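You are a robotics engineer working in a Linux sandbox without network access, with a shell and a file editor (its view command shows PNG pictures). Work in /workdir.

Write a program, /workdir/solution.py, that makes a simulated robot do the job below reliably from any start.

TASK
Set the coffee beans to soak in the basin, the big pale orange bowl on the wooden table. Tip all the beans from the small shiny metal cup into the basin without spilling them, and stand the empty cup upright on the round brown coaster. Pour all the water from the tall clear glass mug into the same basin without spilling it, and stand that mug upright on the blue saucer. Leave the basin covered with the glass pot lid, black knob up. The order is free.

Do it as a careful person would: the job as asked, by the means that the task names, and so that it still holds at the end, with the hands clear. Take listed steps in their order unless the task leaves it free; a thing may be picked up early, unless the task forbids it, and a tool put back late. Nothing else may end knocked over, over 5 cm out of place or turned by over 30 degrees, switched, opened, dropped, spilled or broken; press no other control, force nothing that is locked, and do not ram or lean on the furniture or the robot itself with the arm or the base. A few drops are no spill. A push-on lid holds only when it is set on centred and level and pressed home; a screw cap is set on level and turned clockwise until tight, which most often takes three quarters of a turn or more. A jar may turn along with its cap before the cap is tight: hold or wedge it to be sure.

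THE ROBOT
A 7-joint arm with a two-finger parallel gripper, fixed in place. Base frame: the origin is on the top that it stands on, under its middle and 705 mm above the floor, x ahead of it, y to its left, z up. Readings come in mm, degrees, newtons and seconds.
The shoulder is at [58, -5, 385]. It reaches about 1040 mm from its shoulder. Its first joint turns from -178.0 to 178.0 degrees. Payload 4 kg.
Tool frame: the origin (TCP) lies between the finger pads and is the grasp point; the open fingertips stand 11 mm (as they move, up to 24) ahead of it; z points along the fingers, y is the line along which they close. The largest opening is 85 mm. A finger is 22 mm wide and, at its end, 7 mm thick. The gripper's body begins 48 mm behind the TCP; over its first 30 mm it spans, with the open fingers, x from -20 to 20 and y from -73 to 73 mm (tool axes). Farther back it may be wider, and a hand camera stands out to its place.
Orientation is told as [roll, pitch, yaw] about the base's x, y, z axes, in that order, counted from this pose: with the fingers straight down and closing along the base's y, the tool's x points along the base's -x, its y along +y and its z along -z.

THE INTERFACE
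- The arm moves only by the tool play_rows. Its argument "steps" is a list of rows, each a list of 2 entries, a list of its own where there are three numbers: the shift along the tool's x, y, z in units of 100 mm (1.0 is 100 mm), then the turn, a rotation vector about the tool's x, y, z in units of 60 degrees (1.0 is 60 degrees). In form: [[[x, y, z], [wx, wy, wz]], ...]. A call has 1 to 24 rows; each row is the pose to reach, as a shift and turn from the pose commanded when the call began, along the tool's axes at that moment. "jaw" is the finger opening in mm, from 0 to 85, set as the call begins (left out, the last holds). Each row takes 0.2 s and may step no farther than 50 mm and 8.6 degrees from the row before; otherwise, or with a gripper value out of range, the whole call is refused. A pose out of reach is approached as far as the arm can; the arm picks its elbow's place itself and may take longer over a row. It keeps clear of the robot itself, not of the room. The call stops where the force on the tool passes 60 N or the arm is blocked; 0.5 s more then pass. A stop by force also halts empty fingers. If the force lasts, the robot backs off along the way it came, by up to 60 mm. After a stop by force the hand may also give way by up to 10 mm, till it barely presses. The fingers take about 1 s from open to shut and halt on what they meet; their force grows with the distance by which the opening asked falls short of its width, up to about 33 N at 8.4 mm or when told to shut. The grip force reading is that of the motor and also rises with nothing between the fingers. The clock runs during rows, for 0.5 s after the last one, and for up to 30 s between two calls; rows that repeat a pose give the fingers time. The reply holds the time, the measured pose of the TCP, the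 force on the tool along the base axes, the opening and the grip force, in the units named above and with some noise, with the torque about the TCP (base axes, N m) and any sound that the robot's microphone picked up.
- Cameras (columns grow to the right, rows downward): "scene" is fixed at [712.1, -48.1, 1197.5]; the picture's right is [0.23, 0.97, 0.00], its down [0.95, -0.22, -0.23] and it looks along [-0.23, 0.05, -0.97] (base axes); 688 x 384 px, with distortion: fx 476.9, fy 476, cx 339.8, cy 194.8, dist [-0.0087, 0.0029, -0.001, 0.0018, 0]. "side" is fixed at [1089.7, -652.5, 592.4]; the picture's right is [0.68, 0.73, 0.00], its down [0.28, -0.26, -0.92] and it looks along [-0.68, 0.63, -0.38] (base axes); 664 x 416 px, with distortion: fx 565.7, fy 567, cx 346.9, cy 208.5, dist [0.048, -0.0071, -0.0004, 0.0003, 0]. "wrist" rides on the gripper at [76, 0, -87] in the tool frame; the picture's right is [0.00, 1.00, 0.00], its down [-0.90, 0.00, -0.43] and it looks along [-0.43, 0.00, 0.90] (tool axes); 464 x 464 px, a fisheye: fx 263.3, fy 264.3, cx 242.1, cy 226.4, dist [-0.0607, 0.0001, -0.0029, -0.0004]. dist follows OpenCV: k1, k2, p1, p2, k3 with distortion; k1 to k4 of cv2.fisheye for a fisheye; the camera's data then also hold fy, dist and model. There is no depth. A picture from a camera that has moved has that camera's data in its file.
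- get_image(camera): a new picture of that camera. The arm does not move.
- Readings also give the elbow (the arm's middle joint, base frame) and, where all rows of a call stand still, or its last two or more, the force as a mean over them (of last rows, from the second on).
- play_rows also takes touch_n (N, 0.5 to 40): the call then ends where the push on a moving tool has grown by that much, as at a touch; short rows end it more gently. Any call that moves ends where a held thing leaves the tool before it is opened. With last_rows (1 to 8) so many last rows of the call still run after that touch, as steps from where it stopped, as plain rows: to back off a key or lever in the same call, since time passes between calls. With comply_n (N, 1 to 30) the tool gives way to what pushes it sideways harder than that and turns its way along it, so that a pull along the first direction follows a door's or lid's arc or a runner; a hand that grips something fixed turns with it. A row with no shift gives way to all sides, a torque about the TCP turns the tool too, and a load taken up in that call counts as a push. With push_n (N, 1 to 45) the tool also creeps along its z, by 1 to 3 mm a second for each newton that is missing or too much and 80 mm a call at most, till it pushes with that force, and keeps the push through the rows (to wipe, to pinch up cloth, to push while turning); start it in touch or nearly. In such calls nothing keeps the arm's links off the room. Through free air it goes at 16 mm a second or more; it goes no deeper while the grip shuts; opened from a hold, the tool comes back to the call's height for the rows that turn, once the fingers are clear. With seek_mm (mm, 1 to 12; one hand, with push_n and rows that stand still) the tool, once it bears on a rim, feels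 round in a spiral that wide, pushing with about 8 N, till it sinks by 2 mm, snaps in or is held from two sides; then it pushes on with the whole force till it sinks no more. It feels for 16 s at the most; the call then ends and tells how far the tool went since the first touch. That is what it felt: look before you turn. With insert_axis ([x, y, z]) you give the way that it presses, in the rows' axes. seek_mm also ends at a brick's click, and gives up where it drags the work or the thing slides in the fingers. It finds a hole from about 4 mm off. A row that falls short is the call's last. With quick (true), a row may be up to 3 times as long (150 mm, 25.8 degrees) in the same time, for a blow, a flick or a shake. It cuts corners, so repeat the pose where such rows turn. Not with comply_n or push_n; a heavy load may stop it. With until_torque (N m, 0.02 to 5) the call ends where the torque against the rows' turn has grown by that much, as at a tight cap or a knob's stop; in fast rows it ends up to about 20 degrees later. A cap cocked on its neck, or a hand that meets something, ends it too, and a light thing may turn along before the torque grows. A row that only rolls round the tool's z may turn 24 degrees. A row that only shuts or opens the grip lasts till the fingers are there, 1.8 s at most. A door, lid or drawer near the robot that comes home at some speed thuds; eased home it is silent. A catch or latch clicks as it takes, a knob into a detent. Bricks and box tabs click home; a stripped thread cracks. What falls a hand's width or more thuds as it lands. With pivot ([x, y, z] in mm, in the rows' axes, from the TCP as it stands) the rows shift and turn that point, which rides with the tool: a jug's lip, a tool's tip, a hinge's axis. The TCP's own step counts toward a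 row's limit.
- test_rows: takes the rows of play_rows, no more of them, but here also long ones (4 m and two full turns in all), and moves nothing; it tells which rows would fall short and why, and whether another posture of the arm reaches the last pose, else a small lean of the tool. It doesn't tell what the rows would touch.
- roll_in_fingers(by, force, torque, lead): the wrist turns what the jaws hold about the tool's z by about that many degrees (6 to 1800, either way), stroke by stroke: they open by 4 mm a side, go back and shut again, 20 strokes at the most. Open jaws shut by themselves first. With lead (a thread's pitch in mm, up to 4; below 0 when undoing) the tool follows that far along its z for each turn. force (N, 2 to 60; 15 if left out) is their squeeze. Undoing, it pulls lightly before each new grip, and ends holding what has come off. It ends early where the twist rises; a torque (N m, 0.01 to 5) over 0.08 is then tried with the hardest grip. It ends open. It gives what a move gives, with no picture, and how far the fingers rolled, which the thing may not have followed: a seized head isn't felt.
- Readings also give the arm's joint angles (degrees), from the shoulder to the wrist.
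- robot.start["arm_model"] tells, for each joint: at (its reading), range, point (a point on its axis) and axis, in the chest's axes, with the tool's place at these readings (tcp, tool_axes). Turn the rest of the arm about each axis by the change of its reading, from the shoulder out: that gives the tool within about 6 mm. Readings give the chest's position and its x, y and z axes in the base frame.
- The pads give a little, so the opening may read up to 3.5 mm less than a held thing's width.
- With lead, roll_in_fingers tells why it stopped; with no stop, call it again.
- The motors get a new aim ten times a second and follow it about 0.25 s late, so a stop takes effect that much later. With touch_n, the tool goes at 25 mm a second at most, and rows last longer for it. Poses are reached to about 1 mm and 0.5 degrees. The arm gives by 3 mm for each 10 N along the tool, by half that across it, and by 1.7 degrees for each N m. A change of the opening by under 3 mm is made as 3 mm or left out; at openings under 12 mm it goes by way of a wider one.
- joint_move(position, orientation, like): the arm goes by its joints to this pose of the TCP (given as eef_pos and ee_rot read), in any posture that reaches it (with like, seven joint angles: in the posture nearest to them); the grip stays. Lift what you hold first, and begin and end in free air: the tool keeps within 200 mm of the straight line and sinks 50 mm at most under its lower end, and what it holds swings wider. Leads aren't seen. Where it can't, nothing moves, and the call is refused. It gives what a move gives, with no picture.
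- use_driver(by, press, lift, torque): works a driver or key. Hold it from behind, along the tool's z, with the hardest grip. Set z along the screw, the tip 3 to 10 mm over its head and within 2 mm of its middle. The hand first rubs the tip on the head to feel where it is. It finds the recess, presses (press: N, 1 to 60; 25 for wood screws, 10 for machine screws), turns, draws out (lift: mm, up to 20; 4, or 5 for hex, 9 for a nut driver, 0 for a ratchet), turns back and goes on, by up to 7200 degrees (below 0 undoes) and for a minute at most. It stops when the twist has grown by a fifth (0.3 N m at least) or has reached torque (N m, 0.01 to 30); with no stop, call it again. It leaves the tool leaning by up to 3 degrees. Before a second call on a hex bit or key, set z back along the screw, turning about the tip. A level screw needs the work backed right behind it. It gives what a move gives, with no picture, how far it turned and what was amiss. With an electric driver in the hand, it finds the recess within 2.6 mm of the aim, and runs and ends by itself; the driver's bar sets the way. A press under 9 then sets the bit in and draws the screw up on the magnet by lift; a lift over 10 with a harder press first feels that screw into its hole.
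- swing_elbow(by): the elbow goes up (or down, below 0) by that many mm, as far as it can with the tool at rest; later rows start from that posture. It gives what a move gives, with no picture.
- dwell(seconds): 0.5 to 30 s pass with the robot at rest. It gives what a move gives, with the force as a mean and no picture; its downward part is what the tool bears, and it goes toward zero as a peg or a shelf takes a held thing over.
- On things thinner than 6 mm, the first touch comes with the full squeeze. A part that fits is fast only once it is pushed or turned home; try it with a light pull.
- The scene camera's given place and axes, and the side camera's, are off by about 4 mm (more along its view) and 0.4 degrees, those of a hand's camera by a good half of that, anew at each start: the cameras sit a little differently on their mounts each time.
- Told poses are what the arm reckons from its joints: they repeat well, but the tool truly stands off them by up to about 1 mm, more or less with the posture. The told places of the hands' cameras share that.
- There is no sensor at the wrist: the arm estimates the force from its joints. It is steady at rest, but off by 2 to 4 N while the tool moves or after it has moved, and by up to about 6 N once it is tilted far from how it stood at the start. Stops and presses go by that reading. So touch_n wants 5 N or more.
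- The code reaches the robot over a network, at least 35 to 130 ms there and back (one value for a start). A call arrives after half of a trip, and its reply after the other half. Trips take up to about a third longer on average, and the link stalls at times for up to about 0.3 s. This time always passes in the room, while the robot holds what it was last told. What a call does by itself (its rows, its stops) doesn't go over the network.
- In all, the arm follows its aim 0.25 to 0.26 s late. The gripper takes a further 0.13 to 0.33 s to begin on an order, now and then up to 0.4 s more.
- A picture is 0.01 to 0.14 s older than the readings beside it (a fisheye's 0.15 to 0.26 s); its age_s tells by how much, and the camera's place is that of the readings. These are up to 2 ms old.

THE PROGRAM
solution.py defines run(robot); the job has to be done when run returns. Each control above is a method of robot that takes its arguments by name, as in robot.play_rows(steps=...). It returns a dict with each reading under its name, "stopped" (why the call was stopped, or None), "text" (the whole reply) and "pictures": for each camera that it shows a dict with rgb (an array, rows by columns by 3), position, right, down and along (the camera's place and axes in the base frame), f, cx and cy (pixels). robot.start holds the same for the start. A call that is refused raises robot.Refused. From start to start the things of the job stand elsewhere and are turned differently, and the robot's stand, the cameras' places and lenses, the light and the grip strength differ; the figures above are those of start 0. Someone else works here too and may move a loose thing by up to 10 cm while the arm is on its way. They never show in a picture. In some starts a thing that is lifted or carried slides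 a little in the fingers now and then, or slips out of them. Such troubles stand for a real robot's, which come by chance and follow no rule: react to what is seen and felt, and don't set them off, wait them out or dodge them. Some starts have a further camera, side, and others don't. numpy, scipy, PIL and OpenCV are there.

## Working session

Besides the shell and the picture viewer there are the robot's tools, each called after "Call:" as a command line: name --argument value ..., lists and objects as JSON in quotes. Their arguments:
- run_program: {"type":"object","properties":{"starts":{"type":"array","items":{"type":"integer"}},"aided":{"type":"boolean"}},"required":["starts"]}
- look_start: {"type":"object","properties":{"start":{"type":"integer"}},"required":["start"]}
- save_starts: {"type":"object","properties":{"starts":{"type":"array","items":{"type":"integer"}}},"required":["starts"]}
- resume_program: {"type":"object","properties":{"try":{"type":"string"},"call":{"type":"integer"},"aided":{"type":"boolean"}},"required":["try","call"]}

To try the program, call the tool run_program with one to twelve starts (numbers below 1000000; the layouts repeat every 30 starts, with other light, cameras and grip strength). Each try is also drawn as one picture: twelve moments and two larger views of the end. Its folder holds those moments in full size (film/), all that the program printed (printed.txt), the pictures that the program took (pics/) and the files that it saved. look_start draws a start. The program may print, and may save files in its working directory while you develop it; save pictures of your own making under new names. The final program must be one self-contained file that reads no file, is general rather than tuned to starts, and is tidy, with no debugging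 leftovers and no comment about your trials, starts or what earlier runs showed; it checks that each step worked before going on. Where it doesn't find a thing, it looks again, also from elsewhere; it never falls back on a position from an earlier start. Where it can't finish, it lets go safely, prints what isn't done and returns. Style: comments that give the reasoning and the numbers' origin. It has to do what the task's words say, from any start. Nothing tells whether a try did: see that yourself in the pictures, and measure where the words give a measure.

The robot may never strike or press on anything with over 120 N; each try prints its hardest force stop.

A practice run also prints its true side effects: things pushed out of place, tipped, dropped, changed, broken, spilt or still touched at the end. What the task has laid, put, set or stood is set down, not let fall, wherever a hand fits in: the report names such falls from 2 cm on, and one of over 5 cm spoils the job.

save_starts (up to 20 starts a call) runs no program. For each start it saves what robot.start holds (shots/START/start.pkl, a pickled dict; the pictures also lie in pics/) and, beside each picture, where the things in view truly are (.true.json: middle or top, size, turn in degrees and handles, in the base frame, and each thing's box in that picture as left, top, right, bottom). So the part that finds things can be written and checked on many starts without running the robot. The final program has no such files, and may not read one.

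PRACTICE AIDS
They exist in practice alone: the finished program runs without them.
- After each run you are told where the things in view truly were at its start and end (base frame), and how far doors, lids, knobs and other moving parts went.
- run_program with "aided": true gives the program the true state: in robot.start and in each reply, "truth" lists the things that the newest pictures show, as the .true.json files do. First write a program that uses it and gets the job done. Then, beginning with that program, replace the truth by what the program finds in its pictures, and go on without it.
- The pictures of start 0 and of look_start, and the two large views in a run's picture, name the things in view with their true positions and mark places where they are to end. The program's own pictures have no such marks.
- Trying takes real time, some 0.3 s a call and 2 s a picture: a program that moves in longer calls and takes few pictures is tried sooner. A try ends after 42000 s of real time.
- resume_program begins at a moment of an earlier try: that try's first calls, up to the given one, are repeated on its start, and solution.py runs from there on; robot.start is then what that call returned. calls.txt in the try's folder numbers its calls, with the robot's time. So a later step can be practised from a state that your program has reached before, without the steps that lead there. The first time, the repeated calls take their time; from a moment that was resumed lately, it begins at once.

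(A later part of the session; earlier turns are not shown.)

```bash
cd /workdir && ls && wc -l src/*.py && cat build.sh && cat src/10_geometry.py src/20_planner.py
```

```text
__pycache__
build.sh
data.py
dev
kin0.py
m2.py
mock.py
mont.py
o1.txt
o2.txt
old
pics
runs
shots
show.py
solution.py
src
start0
t.py
t2.py
t3.py
t4.py
t5.py
t6.py
t7.py
t8.py
t9.py
tplan.py
tplan2.py
tv0.py
tv1.py
tv2.py
v
vw.py
  182 src/10_geometry.py
  335 src/20_planner.py
  139 src/30_arm.py
  163 src/40_vision.py
  138 src/45_things.py
  344 src/50_job.py
 1301 total
#!/bin/sh
cd /workdir; if [ "$1" = dev ]; then cat src/*.py dev/harness.py > solution.py; else cat src/*.py > solution.py; fi; python3 -m py_compile solution.py && wc -l solution.py
import itertools
from dataclasses import dataclass, replace

import cv2
import numpy as np
from scipy import ndimage, optimize
from scipy.spatial.transform import Rotation

# ----------------------------------------------------------------------------------------------
# Geometry. Lengths are in mm and angles in degrees, in the base frame; the table top is z = 0.
# ----------------------------------------------------------------------------------------------

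UP = np.array([0.0, 0.0, 1.0])
FINGERS_DOWN = np.diag([-1.0, 1.0, -1.0])  # tool axes at ee_rot = [0, 0, 0]

# Outer radius and height of each thing, measured from pictures. The mug is without its handle.
SIZE = {"basin": (94, 86), "cup": (31.5, 70), "coaster": (48, 6),
        "mug": (39, 150), "saucer": (75, 16), "lid": (107, 56)}
HANDLE_REACH, HANDLE_TOP = 78, 130  # the mug's handle: from the mug's axis, and over its foot
# Where each thing is to end, and how high its foot stands there. The mug stands in the saucer's
# well, and the domed lid's edge hangs a little below the basin's rim.
TARGET = {"cup": "coaster", "mug": "saucer", "lid": "basin"}
SEAT = {"coaster": 6, "saucer": 5, "basin": 86}


def wrap(angle):
    return (np.asarray(angle, float) + 180) % 360 - 180


def heading(angle):
    """Level unit vector(s) at this azimuth."""
    a = np.radians(angle)
    return np.stack([np.cos(a), np.sin(a), np.zeros_like(a)], -1)


def azimuth(v):
    v = np.asarray(v, float)
    return np.degrees(np.arctan2(v[..., 1], v[..., 0]))


def turn(axis, angle):
    """Rotation matrices about unit axes; both arguments broadcast."""
    v = np.asarray(axis, float) * np.radians(angle)[..., None]
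    return Rotation.from_rotvec(v.reshape(-1, 3)).as_matrix().reshape(v.shape + (3,))


def rotvec(R):
    return Rotation.from_matrix(R.reshape(-1, 3, 3)).as_rotvec().reshape(R.shape[:-1])


def apply(R, v):
    return (R @ np.asarray(v, float)[..., None])[..., 0]


def at_height(xy, z):
    return np.array([xy[0], xy[1], z], float)


def distance(a, b):
    """Level distance between places."""
    return np.linalg.norm(np.asarray(a)[..., :2] - np.asarray(b)[..., :2], axis=-1)


def hand_axes(az, dip):
    """Tool axes with the fingers pointing along azimuth az, dip below level, camera on top."""
    level = np.array([[0.0, 0, 1], [0, -1, 0], [1, 0, 0]])
    return turn(UP, az) @ turn([0, 1, 0], dip) @ level


class Path:
    """Tool poses p[..., step, 3] and R[..., step, 3, 3]; leading axes hold alternatives."""

    def __init__(self, p, R):
        p, R = np.asarray(p, float), np.asarray(R, float)
        shape = np.broadcast_shapes(p.shape[:-1], R.shape[:-2], (1,))
        self.p, self.R = np.broadcast_to(p, shape + (3,)), np.broadcast_to(R, shape + (3, 3))

    def __len__(self):
        return self.p.shape[-2]

    def __add__(self, other):
        lead = np.broadcast_shapes(self.p.shape[:-2], other.p.shape[:-2])
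        p = [np.broadcast_to(a.p, lead + a.p.shape[-2:]) for a in (self, other)]
        R = [np.broadcast_to(a.R, lead + a.R.shape[-3:]) for a in (self, other)]
        return Path(np.concatenate(p, -2), np.concatenate(R, -3))

    def __getitem__(self, steps):
        return Path(self.p[..., steps, :], self.R[..., steps, :, :])

    def pick(self, index):
        return Path(self.p[index], self.R[index])

    def at(self, s):
        """Poses at the fractional steps s."""
        i = np.clip(np.floor(s).astype(int), 0, len(self) - 2)
        a, b, f = self[i], self[i + 1], (s - i)[:, None]
        w = rotvec(b.R @ a.R.swapaxes(-1, -2)) * f
        return Path(a.p + (b.p - a.p) * f, turn(w, np.degrees(1)) @ a.R)

    def split(self, parts):
        return self.at(np.linspace(0, len(self) - 1, parts * (len(self) - 1) + 1))

    def extent(self):
        """Length and turn of each step."""
        w = rotvec(self[1:].R @ self[:-1].R.swapaxes(-1, -2))
        return (np.linalg.norm(np.diff(self.p, axis=-2), axis=-1),
                np.degrees(np.linalg.norm(w, axis=-1)))


# ----------------------------------------------------------------------------------------------
# The arm's kinematics, to foresee which grasps and pours it can follow to their end.
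# ----------------------------------------------------------------------------------------------

class Kinematics:
    def __init__(self, start):
        model = start["arm_model"]
        chest, axes = np.array(start["chest position"]), np.array(start["chest axes"])
        self.zero, self.limits = np.array(model["at"]), np.array(model["range"], float)
        self.points = chest + np.array(model["point"]) @ axes
        self.axes = np.array(model["axis"]) @ axes
        self.axes /= np.linalg.norm(self.axes, axis=1, keepdims=True)
        self.tcp = chest + np.array(model["tcp"]) @ axes
        self.tool = Rotation.from_matrix((np.array(model["tool_axes"]) @ axes).T).as_matrix()
        self.shoulder = at_height(self.points[0], self.points[1, 2])
        chain = np.array([self.points[1], self.points[3], self.points[5], self.tcp])
        self.upper, self.fore, self.hand = np.linalg.norm(np.diff(chain, axis=0), axis=1)

    def forward(self, q):
        """TCP, tool axes, and each joint's point and axis, for joint angles q[n, 7]."""
        R, t = np.tile(np.eye(3), (len(q), 1, 1)), np.zeros((len(q), 3))
        points, axes = np.empty((2, len(q), 7, 3))
        change = np.radians(q - self.zero)[..., None, None]
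        for i in range(7):
            points[:, i], axes[:, i] = R @ self.points[i] + t, R @ self.axes[i]
            K = np.cross(np.eye(3), self.axes[i])
            R = R @ (np.eye(3) + np.sin(change[:, i]) * K + (1 - np.cos(change[:, i])) * (K @ K))
            t = points[:, i] - R @ self.points[i]
        return R @ self.tcp + t, R @ self.tool, points, axes

    def step(self, q, p, R):
        """One least-squares step toward the poses, which is close to how the arm itself moves.

        Also gives the pose error before the step (a radian counts as 300 mm) and the joint
        motion that a unit of tool motion costs, which soars near a singular posture.
        """
        tcp, tool, points, axes = self.forward(q)
        Jt = np.concatenate([np.cross(axes, tcp[:, None] - points) / 300, axes], -1)
        error = np.concatenate([(p - tcp) / 300, rotvec(R @ tool.swapaxes(1, 2))], -1)
        G = np.linalg.inv(Jt.swapaxes(1, 2) @ Jt + 4e-4 * np.eye(6))
        q = q + np.clip(np.degrees(apply(Jt, apply(G, error))), -40, 40)
        return (np.clip(q, *self.limits.T), 300 * np.linalg.norm(error, axis=1),
                np.sqrt(np.trace(G, axis1=1, axis2=2)))

    def postures(self, p, R):
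        """Elbow-up joint angles for poses p[n], R[n], and the index of the pose of each.

        The closed form for a spherical shoulder and wrist gives three leans of the elbow and
        both bends of the wrist; a few steps then take up the small offsets between the links.
        """
        combos = list(itertools.product(range(len(p)), (-35, 0, 35), (1, -1)))
        index, lean, bend = np.array(combos).T
        p, R, y = p[index], R[index], [0, 1, 0]
        u = p - self.hand * R[:, :, 2] - self.shoulder
        d = np.linalg.norm(u, axis=1)
        u /= d[:, None]

        def corner(a, b, opposite):
            return np.degrees(np.arccos(np.clip((a**2 + b**2 - opposite**2) / (2 * a * b), -1, 1)))

        def zyz(M, sign):
            return (azimuth(M[:, :2, 2] * sign), azimuth(M[:, 2, :2] * sign * [-1, 1]),
                    np.ravel(sign) * np.degrees(np.arccos(np.clip(M[:, 2, 2], -1, 1))))

        q4 = 180 - corner(self.upper, self.fore, d)
        rise = np.degrees(np.arccos(u[:, 2])) - corner(self.upper, d, self.fore)
        upper = turn(u, lean) @ turn(UP, azimuth(u)) @ turn(y, rise)
        q1, q3, q2 = zyz(upper, np.where(rise < 0, -1, 1)[:, None])
        q5, q7, q6 = zyz((upper @ turn(y, q4)).swapaxes(1, 2) @ R @ turn(UP, 180), bend[:, None])
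        q = np.clip(np.stack([q1, q2, -q3, q4, -q5, q6, -q7], 1), *self.limits.T)
        for _ in range(6):
            q, error, _ = self.step(q, p, R)
        return q[error < 1], index[error < 1]


# ----------------------------------------------------------------------------------------------
# Planning: many grasps, pours and set-downs are followed through with the kinematics, and the
# one that stays farthest from joint ends, singular postures and obstacles is taken.
# ----------------------------------------------------------------------------------------------

# Balls (x, y, z, radius; tool frame) that cover the open hand, measured from side pictures:
# fingers, linkage, palm, the box under it, the camera, the white module on top, the wrist.
HAND = np.array([(0, s * y, z, r) for s in (1, -1) for y, z, r in
                 ((48, 4, 14), (55, -25, 18), (55, -52, 23), (55, -78, 23))]
                + [(0, 0, -72, 30), (-34, 0, -102, 31), (82, 0, -97, 23), (54, 27, -150, 31),
                   (54, -27, -150, 31), (0, 0, -270, 50), (0, 0, -310, 65)]
                + [(0, 0, z, 42) for z in (-120, -155, -190, -230)], float)
CAMERA = np.array([76.0, 0, -87])  # the wrist camera in the tool frame
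LINK_RADIUS = 55
# The robot's own stand, measured from pictures: its plate, the camera pole and the arm's column.
PLATE_MIDDLE, PLATE_HALF, PLATE_TOP = np.array([22, 43]), np.array([112, 175]), 105
POSTS = [(-50, 165, 32, 1200), (60, 0, 55, 440)]
# Ground farther than this from every known thing may hold other things, up to about this high.
KNOWN_GROUND, CLUTTER_TOP = 170, 240
AZIMUTHS = np.arange(-180, 180, 15.0)
LIFT = 30  # a thing is held this far over its seat to check the grip, and before it is set down


@dataclass
class Grip:
    """How an upright thing is held: fingers dipping by `dip`, the TCP `height` over its foot."""
    name: str
    dip: float
    height: float
    handle: float = None  # azimuth of the handle, from the direction of the fingers
    ahead: float = 0.0  # how far the TCP lies beyond the thing's axis

    def tool(self, foot, axes):
        """Tool poses for poses of the thing, whose x axis runs along the fingers."""
        return Path(foot + apply(axes, [self.ahead, 0, self.height]), axes @ hand_axes(0, self.dip))

    def upright(self, place, az, rise=0):
        return self.tool(place + rise * UP, turn(UP, np.asarray(az)[..., None]))

    def in_tool(self, points):
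        """Points given from the thing's foot, in the tool frame."""
        return (np.asarray(points) - [self.ahead, 0, self.height]) @ hand_axes(0, self.dip)

    def balls(self):
        """Balls that cover the held thing's outline, in the tool frame."""
        radius, top = SIZE[self.name]
        points = [(radius - 8) * heading(a) + [0, 0, z] for a in range(0, 360, 30)
                  for z in np.linspace(8, top - 8, 1 + top // 35)]
        if self.handle is not None:
            points += [(HANDLE_REACH - 8) * heading(self.handle) + [0, 0, z]
                       for z in (45, 70, 95, HANDLE_TOP - 8)]
        return np.column_stack([self.in_tool(points), np.full(len(points), 10.0)])


# The vessels are held from the side near their centres of mass, so that they don't swivel when
# tipped. The cup's grips dip enough to keep the wrist off the table, the mug's little enough to
# keep the palm off the glass. The lid is held by its knob, with the fingertips just off its dome.
GRIPS = {"cup": [Grip("cup", 25, 42), Grip("cup", 35, 42)],
         "mug": [Grip("mug", 18, 76), Grip("mug", 18, 92)],
         "lid": [Grip("lid", 90, 56), Grip("lid", 65, 57)]}
RIM_GRIPS = [Grip("mug", 25, 143), Grip("mug", 40, 142)]  # over the handle, to turn the mug by
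# Beans have left the cup by a tilt of 110 degrees and water the mug by 100; 20 more make sure.
LAST_TILT = {"cup": 130, "mug": 120}
POUR_SIDES = {"cup": range(-60, 61, 30), "mug": range(-90, 91, 30)}  # from the fingers' direction


def place_balls(balls, p, R):
    return p[..., None, :] + balls[:, :3] @ R.swapaxes(-1, -2)


def gap_to_post(points, x, y, radius, top):
    beside = np.hypot(points[..., 0] - x, points[..., 1] - y) - radius
    above = points[..., 2] - top
    return np.where((beside > 0) & (above > 0), np.hypot(beside, above), np.maximum(beside, above))


def shortfall(value, enough):
    """A cost of 0 where the value is enough, growing to 1 as it falls to zero."""
    return np.maximum(1 - value / enough, 0) ** 2


def cheapest(options, keep):
    return sorted(options, key=lambda option: option[0])[:keep]


class Planner:
    def __init__(self, kinematics, where):
        self.kin = kinematics
        self.where = where  # name -> the middle of each thing's foot, kept up by the caller

    def seat(self, target):
        return at_height(self.where[target], SEAT[target])

    def posts(self, ignore):
        """The things as upright cylinders; the lid as its flat glass and its knob."""
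        found = []
        for name, (x, y, foot) in self.where.items():
            if name not in ignore:
                shapes = {"lid": [(SIZE["lid"][0], 28), (20, SIZE["lid"][1])],
                          "mug": [SIZE["mug"], (HANDLE_REACH, HANDLE_TOP)]}.get(name, [SIZE[name]])
                found += [(x, y, radius, foot + top) for radius, top in shapes]
        return found

    def clearance(self, points, radii, ignore):
        """Least gap between the balls and the things on the table or the robot's stand."""
        outside = np.abs(points[..., :2] - PLATE_MIDDLE) - PLATE_HALF
        outside = np.concatenate([outside, points[..., 2:] - PLATE_TOP], -1)
        gap = np.linalg.norm(np.maximum(outside, 0), axis=-1)
        for post in POSTS + self.posts(ignore):
            gap = np.minimum(gap, gap_to_post(points, *post))
        return (gap - radii).min(-1)

    def posture_cost(self, q, ignore=(), load=None):
        """Cost of the postures q[n, 7]; infinite where one is at a joint's end or too near."""
        tcp, tool, joints, _ = self.kin.forward(q)
        hand = place_balls(HAND, tcp, tool)
        fore = joints[:, 5:6] + (joints[:, 3:4] - joints[:, 5:6]) * np.linspace(0.2, 1, 5)[:, None]
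        upper = joints[:, 3:4] + (joints[:, 1:2] - joints[:, 3:4]) * np.c_[[0.2, 0.4]]
        balls = np.concatenate([hand, fore, upper], 1)
        radii = np.concatenate([HAND[:, 3], np.full(7, LINK_RADIUS)])
        gap = np.minimum(self.clearance(balls, radii, ignore), (balls[..., 2] - radii).min(1) + 10)
        if load is not None:
            gap = np.minimum(gap, self.clearance(place_balls(load, tcp, tool), load[:, 3], ignore))
        known = np.array([place[:2] for place in self.where.values()] + [PLATE_MIDDLE])
        astray = distance(balls[:, :, None], known).min(-1) + radii
        depth = np.minimum(astray - KNOWN_GROUND, CLUTTER_TOP - (balls[..., 2] - radii)).max(1)
        margin = np.minimum(q - self.kin.limits[:, 0], self.kin.limits[:, 1] - q).min(1)
        cost = (4 * shortfall(gap, 40) + 4 * shortfall(margin, 25)
                + (np.maximum(depth, 0) / 100) ** 2 + shortfall(joints[:, 3, 2] - 250, 250) * 4)
        return np.where((gap < 4) | (margin < 3), np.inf, cost)

    def follow(self, q, path, ignore=(), load=None):
        """Follow path[n] from the postures q[n]: the postures at the end and the worst cost."""
        lead = np.broadcast_shapes(q.shape[:-1], path.p.shape[:-2], (1,))
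        q, cost = np.broadcast_to(q, lead + (7,)).copy(), np.zeros(lead)
        p = np.broadcast_to(path.p, lead + path.p.shape[-2:])
        R = np.broadcast_to(path.R, lead + path.R.shape[-3:])
        for i in range(len(path)):
            live = np.flatnonzero(np.isfinite(cost))
            if not len(live):
                break
            now = q[live]
            for _ in range(3):
                now, error, effort = self.kin.step(now, p[live, i], R[live, i])
            here = self.posture_cost(now, ignore, load) + (effort / 8) ** 2
            q[live], cost[live] = now, np.maximum(cost[live], np.where(error > 3, np.inf, here))
        return q, cost

    # -- paths ---------------------------------------------------------------------------------

    def swing(self, start, end, steps=12):
        """Paths between poses that differ by a turn about the vertical, curving round the column."""
        f = np.linspace(0, 1, steps + 1)
        a, b = start.p - self.kin.shoulder, end.p - self.kin.shoulder
        sweep = wrap(azimuth(b) - azimuth(a))
        reach = np.hypot(a[..., 0], a[..., 1]) * (1 - f) + np.hypot(b[..., 0], b[..., 1]) * f
        height = a[..., 2] * (1 - f) + b[..., 2] * f
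        p = reach[..., None] * heading(azimuth(a) + sweep * f) + height[..., None] * UP
        yaw = sweep + wrap(azimuth(end.R[..., 1]) - azimuth(start.R[..., 1]) - sweep)
        return Path(self.kin.shoulder + p, turn(UP, yaw * f) @ start.R)

    def carry(self, grip, start, end):
        """From the pose `start` straight up, round the column, and down to `end`.

        The foot clears by 35 mm the basin and whatever stands within a hand's length of the way.
        """
        way = self.swing(start, end).p.reshape(-1, 3)
        foot = 35 + max([SIZE["basin"][1]] + [
            top for x, y, radius, top in self.posts([grip.name])
            if distance(way, (x, y)).min() < radius + 150])
        a, b = (Path(np.maximum(e.p, [-np.inf, -np.inf, foot + grip.height]), e.R)
                for e in (start, end))
        return (start + a).split(2)[:-1] + self.swing(a, b) + (b + end).split(2)[1:]

    @staticmethod
    def approach(grip, place, az):
        """Four poses: looking down on the thing, drawn back, 85 mm short of it, and round it."""
        grasp, top = grip.upright(place, az), place[2] + SIZE[grip.name][1]
        ready = Path(grasp.p - 85 * grasp.R[..., 2], grasp.R)
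        # From a dip of 45 degrees on, the camera sees straight down past the palm. The view is
        # from 20 mm short of the axis and 180 mm over the top, with the fingers 50 mm above it.
        az = np.asarray(az)[..., None]
        axes = hand_axes(az, max(grip.dip, 45))
        view = Path(at_height(place, top + 180) - 20 * heading(az) - apply(axes, CAMERA), axes)
        back = Path(np.maximum(ready.p, [-np.inf, -np.inf, top + 45]),
                    hand_axes(az, max(grip.dip, 35)))
        return view + back + ready + grasp

    def tipping(self, grip, az, side):
        """Tip the vessel toward `side` of the fingers' direction az, with its lip over the basin.

        The lip stays 25 mm short of the basin's middle, as what leaves it flies on a little, and
        at each tilt it is as low as keeps vessel and hand 14 mm clear of the rim. Gives a pose
        for every 10 degrees, and the lip's mean height from 70 degrees on, where pouring begins.
        """
        radius, top = SIZE[grip.name]
        tilts = np.arange(0, LAST_TILT[grip.name] + 1, 10.0)
        axes = turn(heading(side + 90), tilts)
        feet = -25 * heading(side) - apply(axes, radius * heading(side) + top * UP)
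        local = grip.tool(feet, axes)
        balls = np.vstack([HAND, grip.balls()])
        points, room = place_balls(balls, local.p, local.R), balls[:, 3] + 14
        beside = np.maximum(np.hypot(points[..., 0], points[..., 1]) - SIZE["basin"][0], 0)
        over_rim = SIZE["basin"][1] + np.sqrt(np.maximum(room**2 - beside**2, 0))
        lip = (np.where(beside < room, over_rim, room + 15) - points[..., 2]).max(1)
        yaw = turn(UP, np.asarray(az)[..., None])
        feet = self.where["basin"] + apply(yaw, feet + lip[:, None] * UP)
        return grip.tool(feet, yaw @ axes), lip[tilts >= 70].mean()

    # -- choices, each as a list of tuples that begin with their cost, cheapest first ------------

    def overviews(self, place, q):
        """Postures with the camera 430 mm over a place and the hand over all: (cost, posture).

        At a low dip the fingers hide more of the ground; at the end of its reach the arm has to
        look from short of the place.
        """
        az, dip, short = np.array(list(itertools.product(AZIMUTHS[::2], (45, 65, 85), (20, 100)))).T
        axes = hand_axes(az, dip)
        cameras = at_height(place, 430) - short[:, None] * heading(az)
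        postures, index = self.kin.postures(cameras - apply(axes, CAMERA), axes)
        if not len(postures):
            return []
        cost = self.posture_cost(postures) + np.abs(postures - q).max(1) / 100
        cost += (shortfall(dip - 45, 20) / 2 + short / 40)[index]
        return cheapest([(c, posture) for c, posture in zip(cost, postures) if np.isfinite(c)], 4)

    def lookouts(self, grip, q, start, target, pitches):
        """Poses near `start` that show the target past the held thing: (cost, pose).

        The camera's line of sight along the fingers passes 20 degrees clear of a held cup.
        """
        options = np.array(list(itertools.product((-30, 0, 30), pitches, (30, 110))), float)
        axes = hand_axes(azimuth(start.R[0, :, 1]) + 90 + options[:, 0], grip.dip + options[:, 1])
        cameras = start.p[0] + options[:, 2:] * UP + apply(axes, CAMERA)
        sight = apply(axes @ turn([0, 1, 0], -6), UP)
        spot = at_height(self.where[target], SIZE[target][1])
        cameras = spot + sight * (cameras[:, 2:] - spot[2]) / sight[:, 2:]
        poses = Path((cameras - apply(axes, CAMERA))[:, None], axes[:, None])
        way = (start + poses).split(5)
        cost = self.follow(q, way[1:], [grip.name], grip.balls())[1]
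        cost += sum(part.sum(1) for part in way.extent()) / 200
        return cheapest([(cost[i], poses.pick(i)) for i in np.flatnonzero(np.isfinite(cost))], 2)

    def grasps(self, grips, azimuths):
        """Ways to reach and lift: (cost, grip, azimuth, first posture, last posture)."""
        found = []
        for grip in grips:
            place = self.where[grip.name]
            path = self.approach(grip, place, azimuths) + grip.upright(place, azimuths, LIFT)
            first, index = self.kin.postures(path.p[:, 0], path.R[:, 0])
            if len(first):
                last, cost = self.follow(first, path.split(2).pick(index), [grip.name])
                found += [(cost[i], grip, azimuths[index[i]], first[i], last[i])
                          for i in np.flatnonzero(np.isfinite(cost))]
        return cheapest(found, None)

    def pours(self, grip, q, start):
        """Ways to carry from the pose `start` and pour: (cost, azimuth, side, posture over basin)."""
        found = []
        for side in POUR_SIDES[grip.name]:
            if grip.handle is not None and abs(wrap(side - grip.handle)) < 60:
                continue  # the handle would hang under the stream
            tips, lip = self.tipping(grip, AZIMUTHS, side)
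            wrists = tips.p - self.kin.hand * tips.R[..., 2] - self.kin.shoulder
            reach = np.linalg.norm(wrists, axis=-1).max(1)
            k = np.flatnonzero(reach < self.kin.upper + self.kin.fore)
            if not len(k):
                continue
            way = self.carry(grip, start, tips[:1].pick(k))
            over, cost = self.follow(q, way[1:], [grip.name], grip.balls())
            cost += self.follow(over, tips.pick(k), [grip.name, "basin"], grip.balls())[1]
            cost += (lip - 100) / 40  # the longer the fall, the more splash
            cost += way.extent()[1].sum(1) / 300  # less turning on the way is calmer
            found += [(cost[i], AZIMUTHS[k[i]], side, over[i])
                      for i in np.flatnonzero(np.isfinite(cost))]
        return cheapest(found, 6)

    def set_downs(self, grip, q, start, seat, ignore):
        """Ways to carry from the pose `start` to a seat, set down and leave: (cost, azimuth)."""
        way = self.carry(grip, start, grip.upright(seat, AZIMUTHS, LIFT))
        over, cost = self.follow(q, way[1:], ignore, grip.balls())
        cost += self.follow(over, self.approach(grip, seat, AZIMUTHS)[::-1].split(2), ignore)[1]
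        cost += way.extent()[1].sum(1) / 300
        return cheapest([(c, az) for c, az in zip(cost, AZIMUTHS) if np.isfinite(c)], 6)

    def errands(self, name, pour, handle=None):
        """Grasps that go on to a pour, if asked, and a set-down: (cost, grip, azimuth, posture).

        The mug's handle has to point away from the hand: within 55 degrees it stays beyond the
        fingertips, and up to 80 they enter its opening, which is 65 mm high.
        """
        azimuths = AZIMUTHS if handle is None else handle + np.arange(-80, 81, 10.0)
        options = []
        for cost, grip, az, first, lifted in self.grasps(GRIPS[name], azimuths):
            if handle is not None:
                grip = replace(grip, handle=float(wrap(handle - az)))
                cost += max(abs(grip.handle) - 55, 0) / 20 + (grip.height - 76) / 40
            if cost < 5:
                options.append((cost, grip, az, first, lifted))
        found, target = [], TARGET[name]
        for cost, grip, az, first, lifted in cheapest(options, 30):
            if len(found) >= 16:
                break
            start = grip.upright(self.where[name], az, LIFT)
            stages = [(0, lifted, start)] if not pour else [
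                (more, over, self.tipping(grip, az_over, side)[0][:1])
                for more, az_over, side, over in self.pours(grip, lifted, start)[:1]]
            for more, q, pose in stages:
                for last, _ in self.set_downs(grip, q, pose, self.seat(target), [name, target])[:1]:
                    found.append((cost + more + last, grip, az, first))
        return cheapest(found, 4)

    def twists(self, handle):
        """Ways to turn the mug on the spot until it can be taken: (cost, grip, az, posture, turn)."""
        place, found = self.where["mug"], []
        wanted = np.array([(c, az) for c, _, az, _, _ in self.grasps(GRIPS["mug"], AZIMUTHS)])
        if not len(wanted):
            return []
        # From 55 to 115 degrees off the fingers' direction, the handle would lie under a finger.
        offsets = np.r_[np.arange(-50, 51, 10.0), np.arange(120, 241, 10.0)]
        turns = np.r_[np.arange(-120, -10, 10.0), np.arange(20, 121, 10.0)]
        off = np.abs(wrap(handle + turns[:, None] - wanted[:, 1]))
        left = (wanted[:, 0] + np.maximum(off - 50, 0) / 12).min(1) + np.abs(turns) / 100
        for cost, grip, az, first, lifted in self.grasps(RIM_GRIPS, handle - offsets)[:24]:
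            grip = replace(grip, handle=float(wrap(handle - az)))
            way = grip.tool(place + 3 * UP, turn(UP, az + np.outer(turns, np.linspace(0, 1, 9))))
            q, more = self.follow(lifted, way, ["mug"], grip.balls())
            leave = self.approach(grip, place, az + turns)[::-1]
            total = cost + np.maximum(more, self.follow(q, leave, ["mug"])[1]) + left
            if np.isfinite(total.min()):
                found.append((total.min(), grip, az, first, turns[total.argmin()]))
        return cheapest(found, 4)
```

```bash
cd /workdir && cat src/30_arm.py src/40_vision.py
```

```text
# ----------------------------------------------------------------------------------------------
# Moving the arm.
# ----------------------------------------------------------------------------------------------

class Setback(Exception):
    """A step did not work; the job looks afresh and tries it again."""


class Arm:
    ROW_TIME, MOST_ROWS = 0.2, 24

    def __init__(self, robot, planner):
        self.robot, self.planner, self.kin = robot, planner, planner.kin
        self.note(robot.start)

    def note(self, reply):
        self.reply = reply
        self.p, self.q = np.array(reply["eef_pos"], float), np.array(reply["joint angles"], float)
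        roll_pitch_yaw = Rotation.from_euler("xyz", reply["ee_rot"], degrees=True)
        self.R = roll_pitch_yaw.as_matrix() @ FINGERS_DOWN
        self.gap = reply["finger_gap"]
        return reply["stopped"]

    @property
    def here(self):
        return Path(self.p, self.R)

    def shifted(self, by):
        return Path(self.p + by, self.R)

    def rows(self, path):
        """Poses as rows: shifts in units of 100 mm and turns in units of 60 degrees."""
        shifts = (path.p - self.p) @ self.R / 100
        turns = np.degrees(rotvec(self.R.T @ path.R)) / 60
        return np.stack([shifts, turns], 1).tolist()

    def move(self, path, speed=170, spin=30, **options):
        """Go through the poses at up to `speed` mm/s and `spin` deg/s; tells why it stopped, if so.

        The arm rests between two calls, so each call eases in and out over two rows.
        """
        path = self.here + path
        length, angle = path.extent()
        clock = np.r_[0, np.cumsum(np.maximum(length / speed, angle / spin) + 1e-6)] / self.ROW_TIME
        calls = int(np.ceil(clock[-1] / (self.MOST_ROWS - 2)))
        count = int(np.ceil(clock[-1] / calls)) + 2
        pace = np.minimum(np.minimum(np.arange(count), np.arange(count)[::-1]) + 1, 3)
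        for call in range(calls):
            times = (call + np.cumsum(pace) / pace.sum()) * clock[-1] / calls
            part = path.at(np.interp(times, clock, np.arange(len(path))))
            stopped = self.note(self.robot.play_rows(steps=self.rows(part), **options))
            if stopped:
                return stopped
        return None

    def go(self, path, **options):
        """A move that has to arrive."""
        stopped = self.move(path, **options)
        length, angle = (self.here + path[-1:]).extent()
        if stopped or length[0] > 8 or angle[0] > 4:
            raise Setback(f"a move fell short ({stopped or 'out of reach'})")

    def can_follow(self, path):
        """Ask the arm whether it could go through these poses, thinned out to one call's rows."""
        steps = np.unique(np.linspace(0, len(path) - 1, self.MOST_ROWS).round().astype(int))
        try:
            reply = self.robot.test_rows(steps=self.rows(path[steps]))
        except self.robot.Refused:
            return False
        return "every row is in reach" in reply["text"]

    def jaw(self, opening):
        """Set the fingers; seven rows at rest cover their delay and about 1 s of travel."""
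        rest = [[[0, 0, 0], [0, 0, 0]]] * 7
        self.note(self.robot.play_rows(steps=rest, jaw=opening))
        return self.gap

    def rest(self, seconds):
        self.note(self.robot.dwell(seconds=seconds))

    def travel(self, goal):
        """Take the empty hand to the posture `goal` by the joints; tells whether there is a way.

        It goes directly if that is clear, else over the top.
        """
        def raised(q):  # upper arm nearer upright, which lifts the hand and draws it in
            return q * [1, 0.3, 1, 0.85, 1, 1, 1]

        def lifted(q, height):
            p, R = self.kin.forward(q[None])[:2]
            p = p + max(height - p[0, 2], 0) * UP
            for _ in range(6):
                q = self.kin.step(q.reshape(1, 7), p, R)[0][0]
            return q

        def middle(a, b):  # elbow over the shoulder, hand half way out
            return np.array([(a[0] + b[0]) / 2, 10, 0, 85, (a[4] + b[4]) / 2,
                             (a[5] + b[5]) / 2, (a[6] + b[6]) / 2])

        a, b = lifted(self.q, 380), lifted(goal, 380)
        routes = [[], [a], [b], [a, b], [raised(self.q), raised(goal)], [a, middle(a, b), b],
                  [a, raised(a), raised(b), b]]
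        best = (np.inf, None)
        for stops in routes:
            corners = [self.q] + stops + [goal]
            q = np.vstack([np.linspace(u, v, 16) for u, v in zip(corners, corners[1:])])
            tcp = self.kin.forward(q)[0]
            cost = self.planner.posture_cost(q[1:]).max() + 0.3 * len(stops)
            cost += max(min(tcp[0, 2], tcp[-1, 2], 280) - tcp[:, 2].min(), 0) / 10
            if cost < best[0]:
                best = (cost, corners)
        if best[1] is None:
            return False
        for u, v in zip(best[1], best[1][1:]):
            self.joint_leg(u, v)
        return True

    def joint_leg(self, start, goal):
        """joint_move allows a bow of 200 mm and a sag of 50, so wide swings are halved."""
        if np.abs(goal - start).max() < 1:
            return
        tcp, tool = self.kin.forward(np.linspace(start, goal, 12))[:2]
        bow = np.linalg.norm(tcp - np.linspace(tcp[0], tcp[-1], 12), axis=1).max()
        if bow < 130 and tcp[:, 2].min() > min(tcp[0, 2], tcp[-1, 2]) - 30:
            angles = Rotation.from_matrix(tool[-1] @ FINGERS_DOWN).as_euler("xyz", degrees=True)
            try:
                stopped = self.note(self.robot.joint_move(
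                    position=tcp[-1].tolist(), orientation=angles.tolist(), like=goal.tolist()))
            except self.robot.Refused as refusal:
                if np.abs(goal - start).max() < 40:
                    raise Setback(f"the arm refused a move ({refusal})")
            else:
                if stopped:
                    raise Setback(f"a move fell short ({stopped})")
                return
        self.joint_leg(start, (start + goal) / 2)
        self.joint_leg((start + goal) / 2, goal)


# ----------------------------------------------------------------------------------------------
# Seeing. Everything in the job is round and of known size, so a picture is redrawn as a map of a
# level plane, where a thing's outline at that height is a true circle, and searched for circles.
# ----------------------------------------------------------------------------------------------

def ball_points(balls):
    """Points on the surfaces of balls (x, y, z, radius): array[ball, point, 3]."""
    ways = np.array([w for w in itertools.product((-1, 0, 1), repeat=3) if any(w)], float)
    ways /= np.linalg.norm(ways, axis=1, keepdims=True)
    balls = np.asarray(balls, float)
    return balls[:, None, :3] + balls[:, None, 3:] * ways


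def box_points(x, y, z):
    return np.array(list(itertools.product(*(np.linspace(*span, 5) for span in (x, y, z)))))


def cylinder_points(xy, radius, heights):
    return np.vstack([at_height(xy, z) + radius * heading(np.arange(0, 360, 10)) for z in heights])


def gripper_parts(gap):
    """Convex parts of the gripper as the wrist camera sees it, as points in the tool frame."""
    half = gap / 2
    ahead = 13 * np.sqrt(max(1 - (gap / 85) ** 2, 0))  # closing fingers also move forward
    parts = [box_points((-20, 20), (-24, 24), (-100, -59))]
    pad = box_points((-12, 12), (half - 1, half + 12), (-28 + ahead, 14 + ahead))
    knuckle = box_points((-19, 19), (half - 1, half + 28), (-52 + ahead, -37 + ahead))
    root = box_points((-19, 19), (6, 70), (-95, -84))
    for mirror in ([1, 1, 1], [1, -1, 1]):
        parts += [pad * mirror, np.vstack([knuckle, root]) * mirror]
    return parts


def logarithm(rgb):
    """In logarithms, brightness and colour cast are mere offsets; 25 tames the dark's noise."""
    return np.log(rgb.astype(np.float32) + 25)


def edges(log, faint):
    """Direction of the edge at each pixel as a doubled angle, in full from `faint` on.

    Doubling makes light and dark edges alike, as a glass rim is both by turns.
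    """
    smooth = cv2.GaussianBlur(log, (0, 0), 0.7)
    gx, gy = (cv2.Sobel(smooth, -1, *order) / 8 for order in ((1, 0), (0, 1)))
    # Differences in hue count double: wood grain is mostly one of brightness.
    gx, gy = (2 * g - g.mean(-1, keepdims=True) for g in (gx, gy))
    xx, yy, xy = (cv2.GaussianBlur((a * b).mean(-1), (0, 0), 0.7)
                  for a, b in ((gx, gx), (gy, gy), (gx, gy)))
    power = xx + yy + faint**2
    return (xx - yy) / power, 2 * xy / power


class Picture:
    def __init__(self, data, shift=(0, 0, 0)):
        self.rgb, self.lens = np.ascontiguousarray(data["rgb"], np.uint8), data
        self.position = np.array(data["position"], float) + shift
        self.axes = np.array([data["right"], data["down"], data["along"]], float)
        self.fisheye = data.get("model") == "fisheye"
        self.clear = np.ones(self.rgb.shape[:2], np.uint8)  # 0 where something hides the table
        if self.fisheye:  # its corners are black beyond about 250 pixels from the middle
            v, u = np.indices(self.clear.shape)
            self.clear[np.hypot(u - data["cx"], v - data["cy"]) > 0.95 * data["f"]] = 0

    def project(self, points):
        """Pixels of points in the base frame; far outside the picture if behind the camera."""
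        q = (np.asarray(points, float) - self.position) @ self.axes.T
        lens, d = self.lens, np.r_[self.lens.get("dist", []), np.zeros(5)]
        if self.fisheye:
            r = np.hypot(q[..., 0], q[..., 1]) + 1e-9
            theta = np.minimum(np.arctan2(r, q[..., 2]), 1.3)
            t = theta**2
            scale = theta * (1 + t * (d[0] + t * (d[1] + t * (d[2] + t * d[3])))) / r
            x, y = q[..., 0] * scale, q[..., 1] * scale
        else:
            x, y = (q[..., i] / np.maximum(q[..., 2], 1) for i in (0, 1))
            r2 = np.minimum(x * x + y * y, 3)
            scale = 1 + r2 * (d[0] + r2 * (d[1] + r2 * d[4]))
            tx, ty = np.clip(x, -2, 2), np.clip(y, -2, 2)
            x = x * scale + 2 * d[2] * tx * ty + d[3] * (r2 + 2 * tx * tx)
            y = y * scale + 2 * d[3] * tx * ty + d[2] * (r2 + 2 * ty * ty)
        pixels = [lens["f"] * x + lens["cx"], lens.get("fy", lens["f"]) * y + lens["cy"]]
        return np.clip(np.stack(pixels, -1), -2e4, 2e4).astype(np.float32)

    def hide(self, parts):
        """Leave out what these convex parts, each given by points, cover in the picture."""
        for points in parts:
            hull = cv2.convexHull(self.project(points).round().astype(np.int32))
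            cv2.fillConvexPoly(self.clear, hull, 0)

    def sample(self, points):
        """Colours at an array[rows, columns, 3] of points, and whether each is in clear view."""
        uv = self.project(points)
        colours = cv2.remap(self.rgb, uv, None, cv2.INTER_CUBIC, borderMode=cv2.BORDER_REPLICATE)
        return colours, cv2.remap(self.clear, uv, None, cv2.INTER_NEAREST) > 0

    def grain(self, point):
        """Size of a pixel at this point, in mm."""
        return np.linalg.norm(point - self.position) / self.lens["f"]


class Map:
    """A square of the level plane at height z, with `cell` mm to a pixel."""

    def __init__(self, picture, middle, half, z, cell):
        n = int(np.ceil(half / cell))
        self.cell, self.origin = cell, np.asarray(middle[:2], float) - n * cell
        y, x = np.indices((2 * n + 1, 2 * n + 1)) * cell
        self.xy = self.origin + np.stack([x, y], -1)
        rgb, clear = picture.sample(np.dstack([self.xy, np.full(x.shape, z)]))
        self.clear = ndimage.binary_erosion(clear, iterations=2).astype(np.float32)
        self.log = logarithm(rgb)
        red, green, blue = np.moveaxis(self.log, -1, 0)
        self.light, self.blue = self.log.mean(-1), blue - red
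        self.green = green - (red + blue) / 2

    def read(self, values, xy):
        pixels = ((xy - self.origin) / self.cell).astype(np.float32)
        return cv2.remap(values, pixels, None, cv2.INTER_LINEAR)

    def correlate(self, values, kernel):
        return cv2.filter2D(values * self.clear, -1, kernel.astype(np.float32),
                            borderType=cv2.BORDER_CONSTANT)

    def polar(self, radius):
        n = int(radius / self.cell) + 4
        y, x = (np.indices((2 * n + 1, 2 * n + 1)) - n) * self.cell
        return np.hypot(x, y), np.arctan2(y, x)

    def mean(self, values, inner, outer):
        """Mean of the values over a band round each pixel."""
        r, _ = self.polar(outer)
        band = (r >= inner) & (r <= outer)
        return self.correlate(values, band) / np.maximum(self.correlate(np.float32(1), band), 1)

    def circle(self, radius, width, faint=0.015):
        """How well a circle round each pixel runs along edges (up to 1), and how much is in view.

        Straight grain adds as much as it takes away round a circle, so bare wood scores about 0.
        """
        r, angle = self.polar(radius + 2 * width)
        ring = np.exp(-0.5 * ((r - radius) / max(width, 0.6 * self.cell)) ** 2)
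        ring /= ring.sum()
        c, s = edges(self.log, faint)
        seen = self.correlate(np.float32(1), ring)
        total = self.correlate(c, ring * np.cos(2 * angle)) + self.correlate(s, ring * np.sin(2 * angle))
        return total / np.maximum(seen, 0.5), seen

    def peaks(self, score, count, apart=40):
        """The highest peaks as (score, xy), each placed between pixels by a parabola."""
        score, found = score.copy(), []
        for _ in range(count):
            row, col = np.unravel_index(score[1:-1, 1:-1].argmax(), np.subtract(score.shape, 2))
            patch = score[row:row + 3, col:col + 3]
            shift = [np.clip((c - a) / max(4 * b - 2 * a - 2 * c, 1e-9), -0.5, 0.5)
                     for a, b, c in (patch[1], patch[:, 1])]
            xy = self.xy[row + 1, col + 1] + self.cell * np.array(shift)
            found.append((float(patch[1, 1]), xy))
            score[np.linalg.norm(self.xy - xy, axis=-1) < apart] = -1
        return found
```

```bash
cd /workdir && cat src/45_things.py
```

```text
def ramp(value, none, full):
    """0 at `none`, 1 at `full`, linear between."""
    return np.clip((value - none) / (full - none), 0, 1)


# Each thing's clearest circle: its radius, and its height over the thing's foot.
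OUTLINE = {"basin": (93, 85), "cup": (30.5, 70), "coaster": (47.5, 5),
           "mug": (37.5, 149), "saucer": (74, 15), "lid": (18.5, 52)}


class Search:
    """Where a thing may stand in one picture: a score from 0 to 1 for each place on a map.

    The colour limits lie well outside the spread of the things' colours, in logarithms, over
    pictures in many lights: bluishness (blue over red) is about -0.7 for the table's wood, -0.5
    for basin and coaster, -0.1 for grey and +0.4 for the saucer.
    """

    def __init__(self, picture, middle, half, cell):
        self.picture, self.middle, self.half, self.cell = picture, middle, half, cell

    def map(self, z):
        return Map(self.picture, self.middle, self.half, self.middle[2] + z, self.cell)

    def outline(self, radius, z):
        """A map, the circle score on it, and brightness and bluishness inside and round the circle."""
        m = self.map(z)
        score, seen = m.circle(radius, 1.2)
        inside = [m.mean(v, 0, 0.85 * radius) for v in (m.light, m.blue)]
        around = [m.mean(v, radius + 6, radius + 22) for v in (m.light, m.blue)]
        return m, np.maximum(score, 0) * ramp(seen, 0.2, 0.4), inside, around

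    def cup(self):
        """With beans in it, it is black inside, and stands out against wood."""
        m, score, (light, _), (light_around, blue_around) = self.outline(29, 70)
        return m, score * ramp(light_around - light, 0.6, 1.0) * ramp(blue_around, -0.1, -0.25)

    def empty_cup(self):
        m, score, (_, blue), (_, blue_around) = self.outline(*OUTLINE["cup"])
        return m, score * ramp(blue - blue_around, 0.0, 0.15)

    def coaster(self):
        """Evenly brown, darker and less yellow than the table."""
        radius = OUTLINE["coaster"][0]
        m, score, (light, blue), (light_around, _) = self.outline(*OUTLINE["coaster"])
        spread = np.sqrt(np.maximum(m.mean(m.light**2, 0, 0.85 * radius) - light**2, 0))
        green = m.mean(m.green, 0, 0.85 * radius) - m.mean(m.green, radius + 6, radius + 22)
        return m, (score * ramp(light_around - light, -0.1, 0.02) * ramp(blue, -0.2, -0.35)
                   * ramp(spread, 0.13, 0.07) * ramp(green, -0.005, -0.025))

    def saucer(self):
        m, score, (light, blue), (_, blue_around) = self.outline(*OUTLINE["saucer"])
        return m, (score * ramp(blue, 0, 0.12) * ramp(blue - blue_around, 0.1, 0.3)
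                   * ramp(light, 4.2, 4.6))

    def basin(self):
        """Its wall is orange, and less yellow than the table."""
        m, score, _, _ = self.outline(*OUTLINE["basin"])
        return m, (score * ramp(m.mean(m.blue, 70, 86), -0.1, -0.22)
                   * ramp(m.mean(m.green, 70, 86), 0.01, -0.01))

    def lid(self):
        """A black knob with the steel rim round it."""
        m, score, (light, _), (light_around, _) = self.outline(*OUTLINE["lid"])
        rim = np.maximum(self.map(4).circle(106, 2)[0], 0)
        rim = ndimage.maximum_filter(rim, 1 + 2 * int(4 / self.cell))
        return m, np.sqrt(score * rim) * ramp(light_around - light, 0.2, 0.5)

    def empty_mug(self):
        m = self.map(OUTLINE["mug"][1])
        rim, seen = m.circle(OUTLINE["mug"][0], 1.2, faint=0.01)
        return m, np.maximum(rim, 0) * ramp(seen, 0.2, 0.4)

    def water(self):
        """The water in the mug shows as a grey disc 40 to 65 mm up."""
        best = 0
        for z in (42, 51, 60):
            m, score, (light, blue), (light_around, blue_around) = self.outline(35, z)
            grey = ramp(blue - blue_around, 0.0, 0.08) * ramp(light_around - light, 0.6, 0.4)
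            grey *= ramp(blue, 0.1, 0) * ramp(blue_around, -0.15, -0.3)
            best = np.maximum(best, score * grey)
        return m, best

    def mug(self):
        """The glass rim with the water under it."""
        m, rim = self.empty_mug()
        return m, np.sqrt(rim * ndimage.maximum_filter(self.water()[1], 1 + 2 * int(2 / self.cell)))


def refine(picture, name, place):
    """The thing's place from its outline alone, on a map as fine as the picture."""
    radius, z = OUTLINE[name]
    cell = max(0.8 * picture.grain(place + z * UP), 0.6)
    m = Map(picture, place, radius + 16, place[2] + z, cell)
    score = np.where(distance(m.xy, place) < 7, m.circle(radius, 1.2, faint=0.03)[0], -1)
    return at_height(m.peaks(score, 1)[0][1], place[2])


def handle_direction(picture, place, expected=None):
    """Azimuth of the mug's handle, seen from above.

    Its top is a strip 9 mm wide, paler and bluer than the ground, in a dark outline that ends in
    a round tip about 69 mm out. Floor planks beyond the table's edge share one or two of these
    marks, so all are summed: the handle comes to about 1.7, the best plank to about 0.6.
    """
    m = Map(picture, place, 112, place[2] + HANDLE_TOP - 7, 0.7)
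    angles = np.arange(-180, 180, 2.0)
    cosine, sine = edges(m.log, 0.01)
    light, blue = cv2.GaussianBlur(m.light, (0, 0), 0.6), cv2.GaussianBlur(m.blue, (0, 0), 1)

    def read(values, out, aside):
        """Values[point, angle] at points given outward along and aside of each direction."""
        out, aside = (np.reshape(a, (-1, 1, 1)) for a in (out, aside))
        return m.read(values, (place + out * heading(angles) + aside * heading(angles + 90))[..., :2])

    def edge(out, aside, normal):
        a = np.radians(2 * (angles + np.reshape(normal, (-1, 1))))
        fit = read(cosine, out, aside) * np.cos(a) + read(sine, out, aside) * np.sin(a)
        return (fit * read(m.clear, out, aside)).mean(0)

    def dark_line(out, aside, normal):
        x, y, _ = 2.4 * heading(normal).T
        beside = (read(light, out + x, aside + y) + read(light, out - x, aside - y)) / 2
        return (np.tanh((beside - read(light, out, aside)) / 0.03) * read(m.clear, out, aside)).mean(0)

    strip, beyond, arc = np.arange(48, 65), np.arange(78, 100), np.arange(-75, 76, 15)
    x, y, _ = 4.7 * heading(arc).T
    ground = np.maximum(read(blue, strip, 9), read(blue, strip, -9))
    score = (np.min([edge(strip, side, 90) for side in (4, -4)], 0)
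             + np.min([dark_line(strip, side, 90) for side in (4.7, -4.7)], 0) / 2
             + np.max([edge(r + x, y, arc) + dark_line(r + x, y, arc) for r in (62.5, 64.5, 66.5)], 0) / 2
             + np.tanh((read(blue, strip, 0) - ground) / 0.08).mean(0) / 3
             - sum(edge(strip, 13 * side, 90) + edge(beyond, 4 * side, 90) for side in (1, -1)) / 8)
    if expected is not None:  # an earlier view settles a close call
        score += 0.4 * (np.abs(wrap(angles - expected)) < 9)
    return float(angles[score.argmax()])
```

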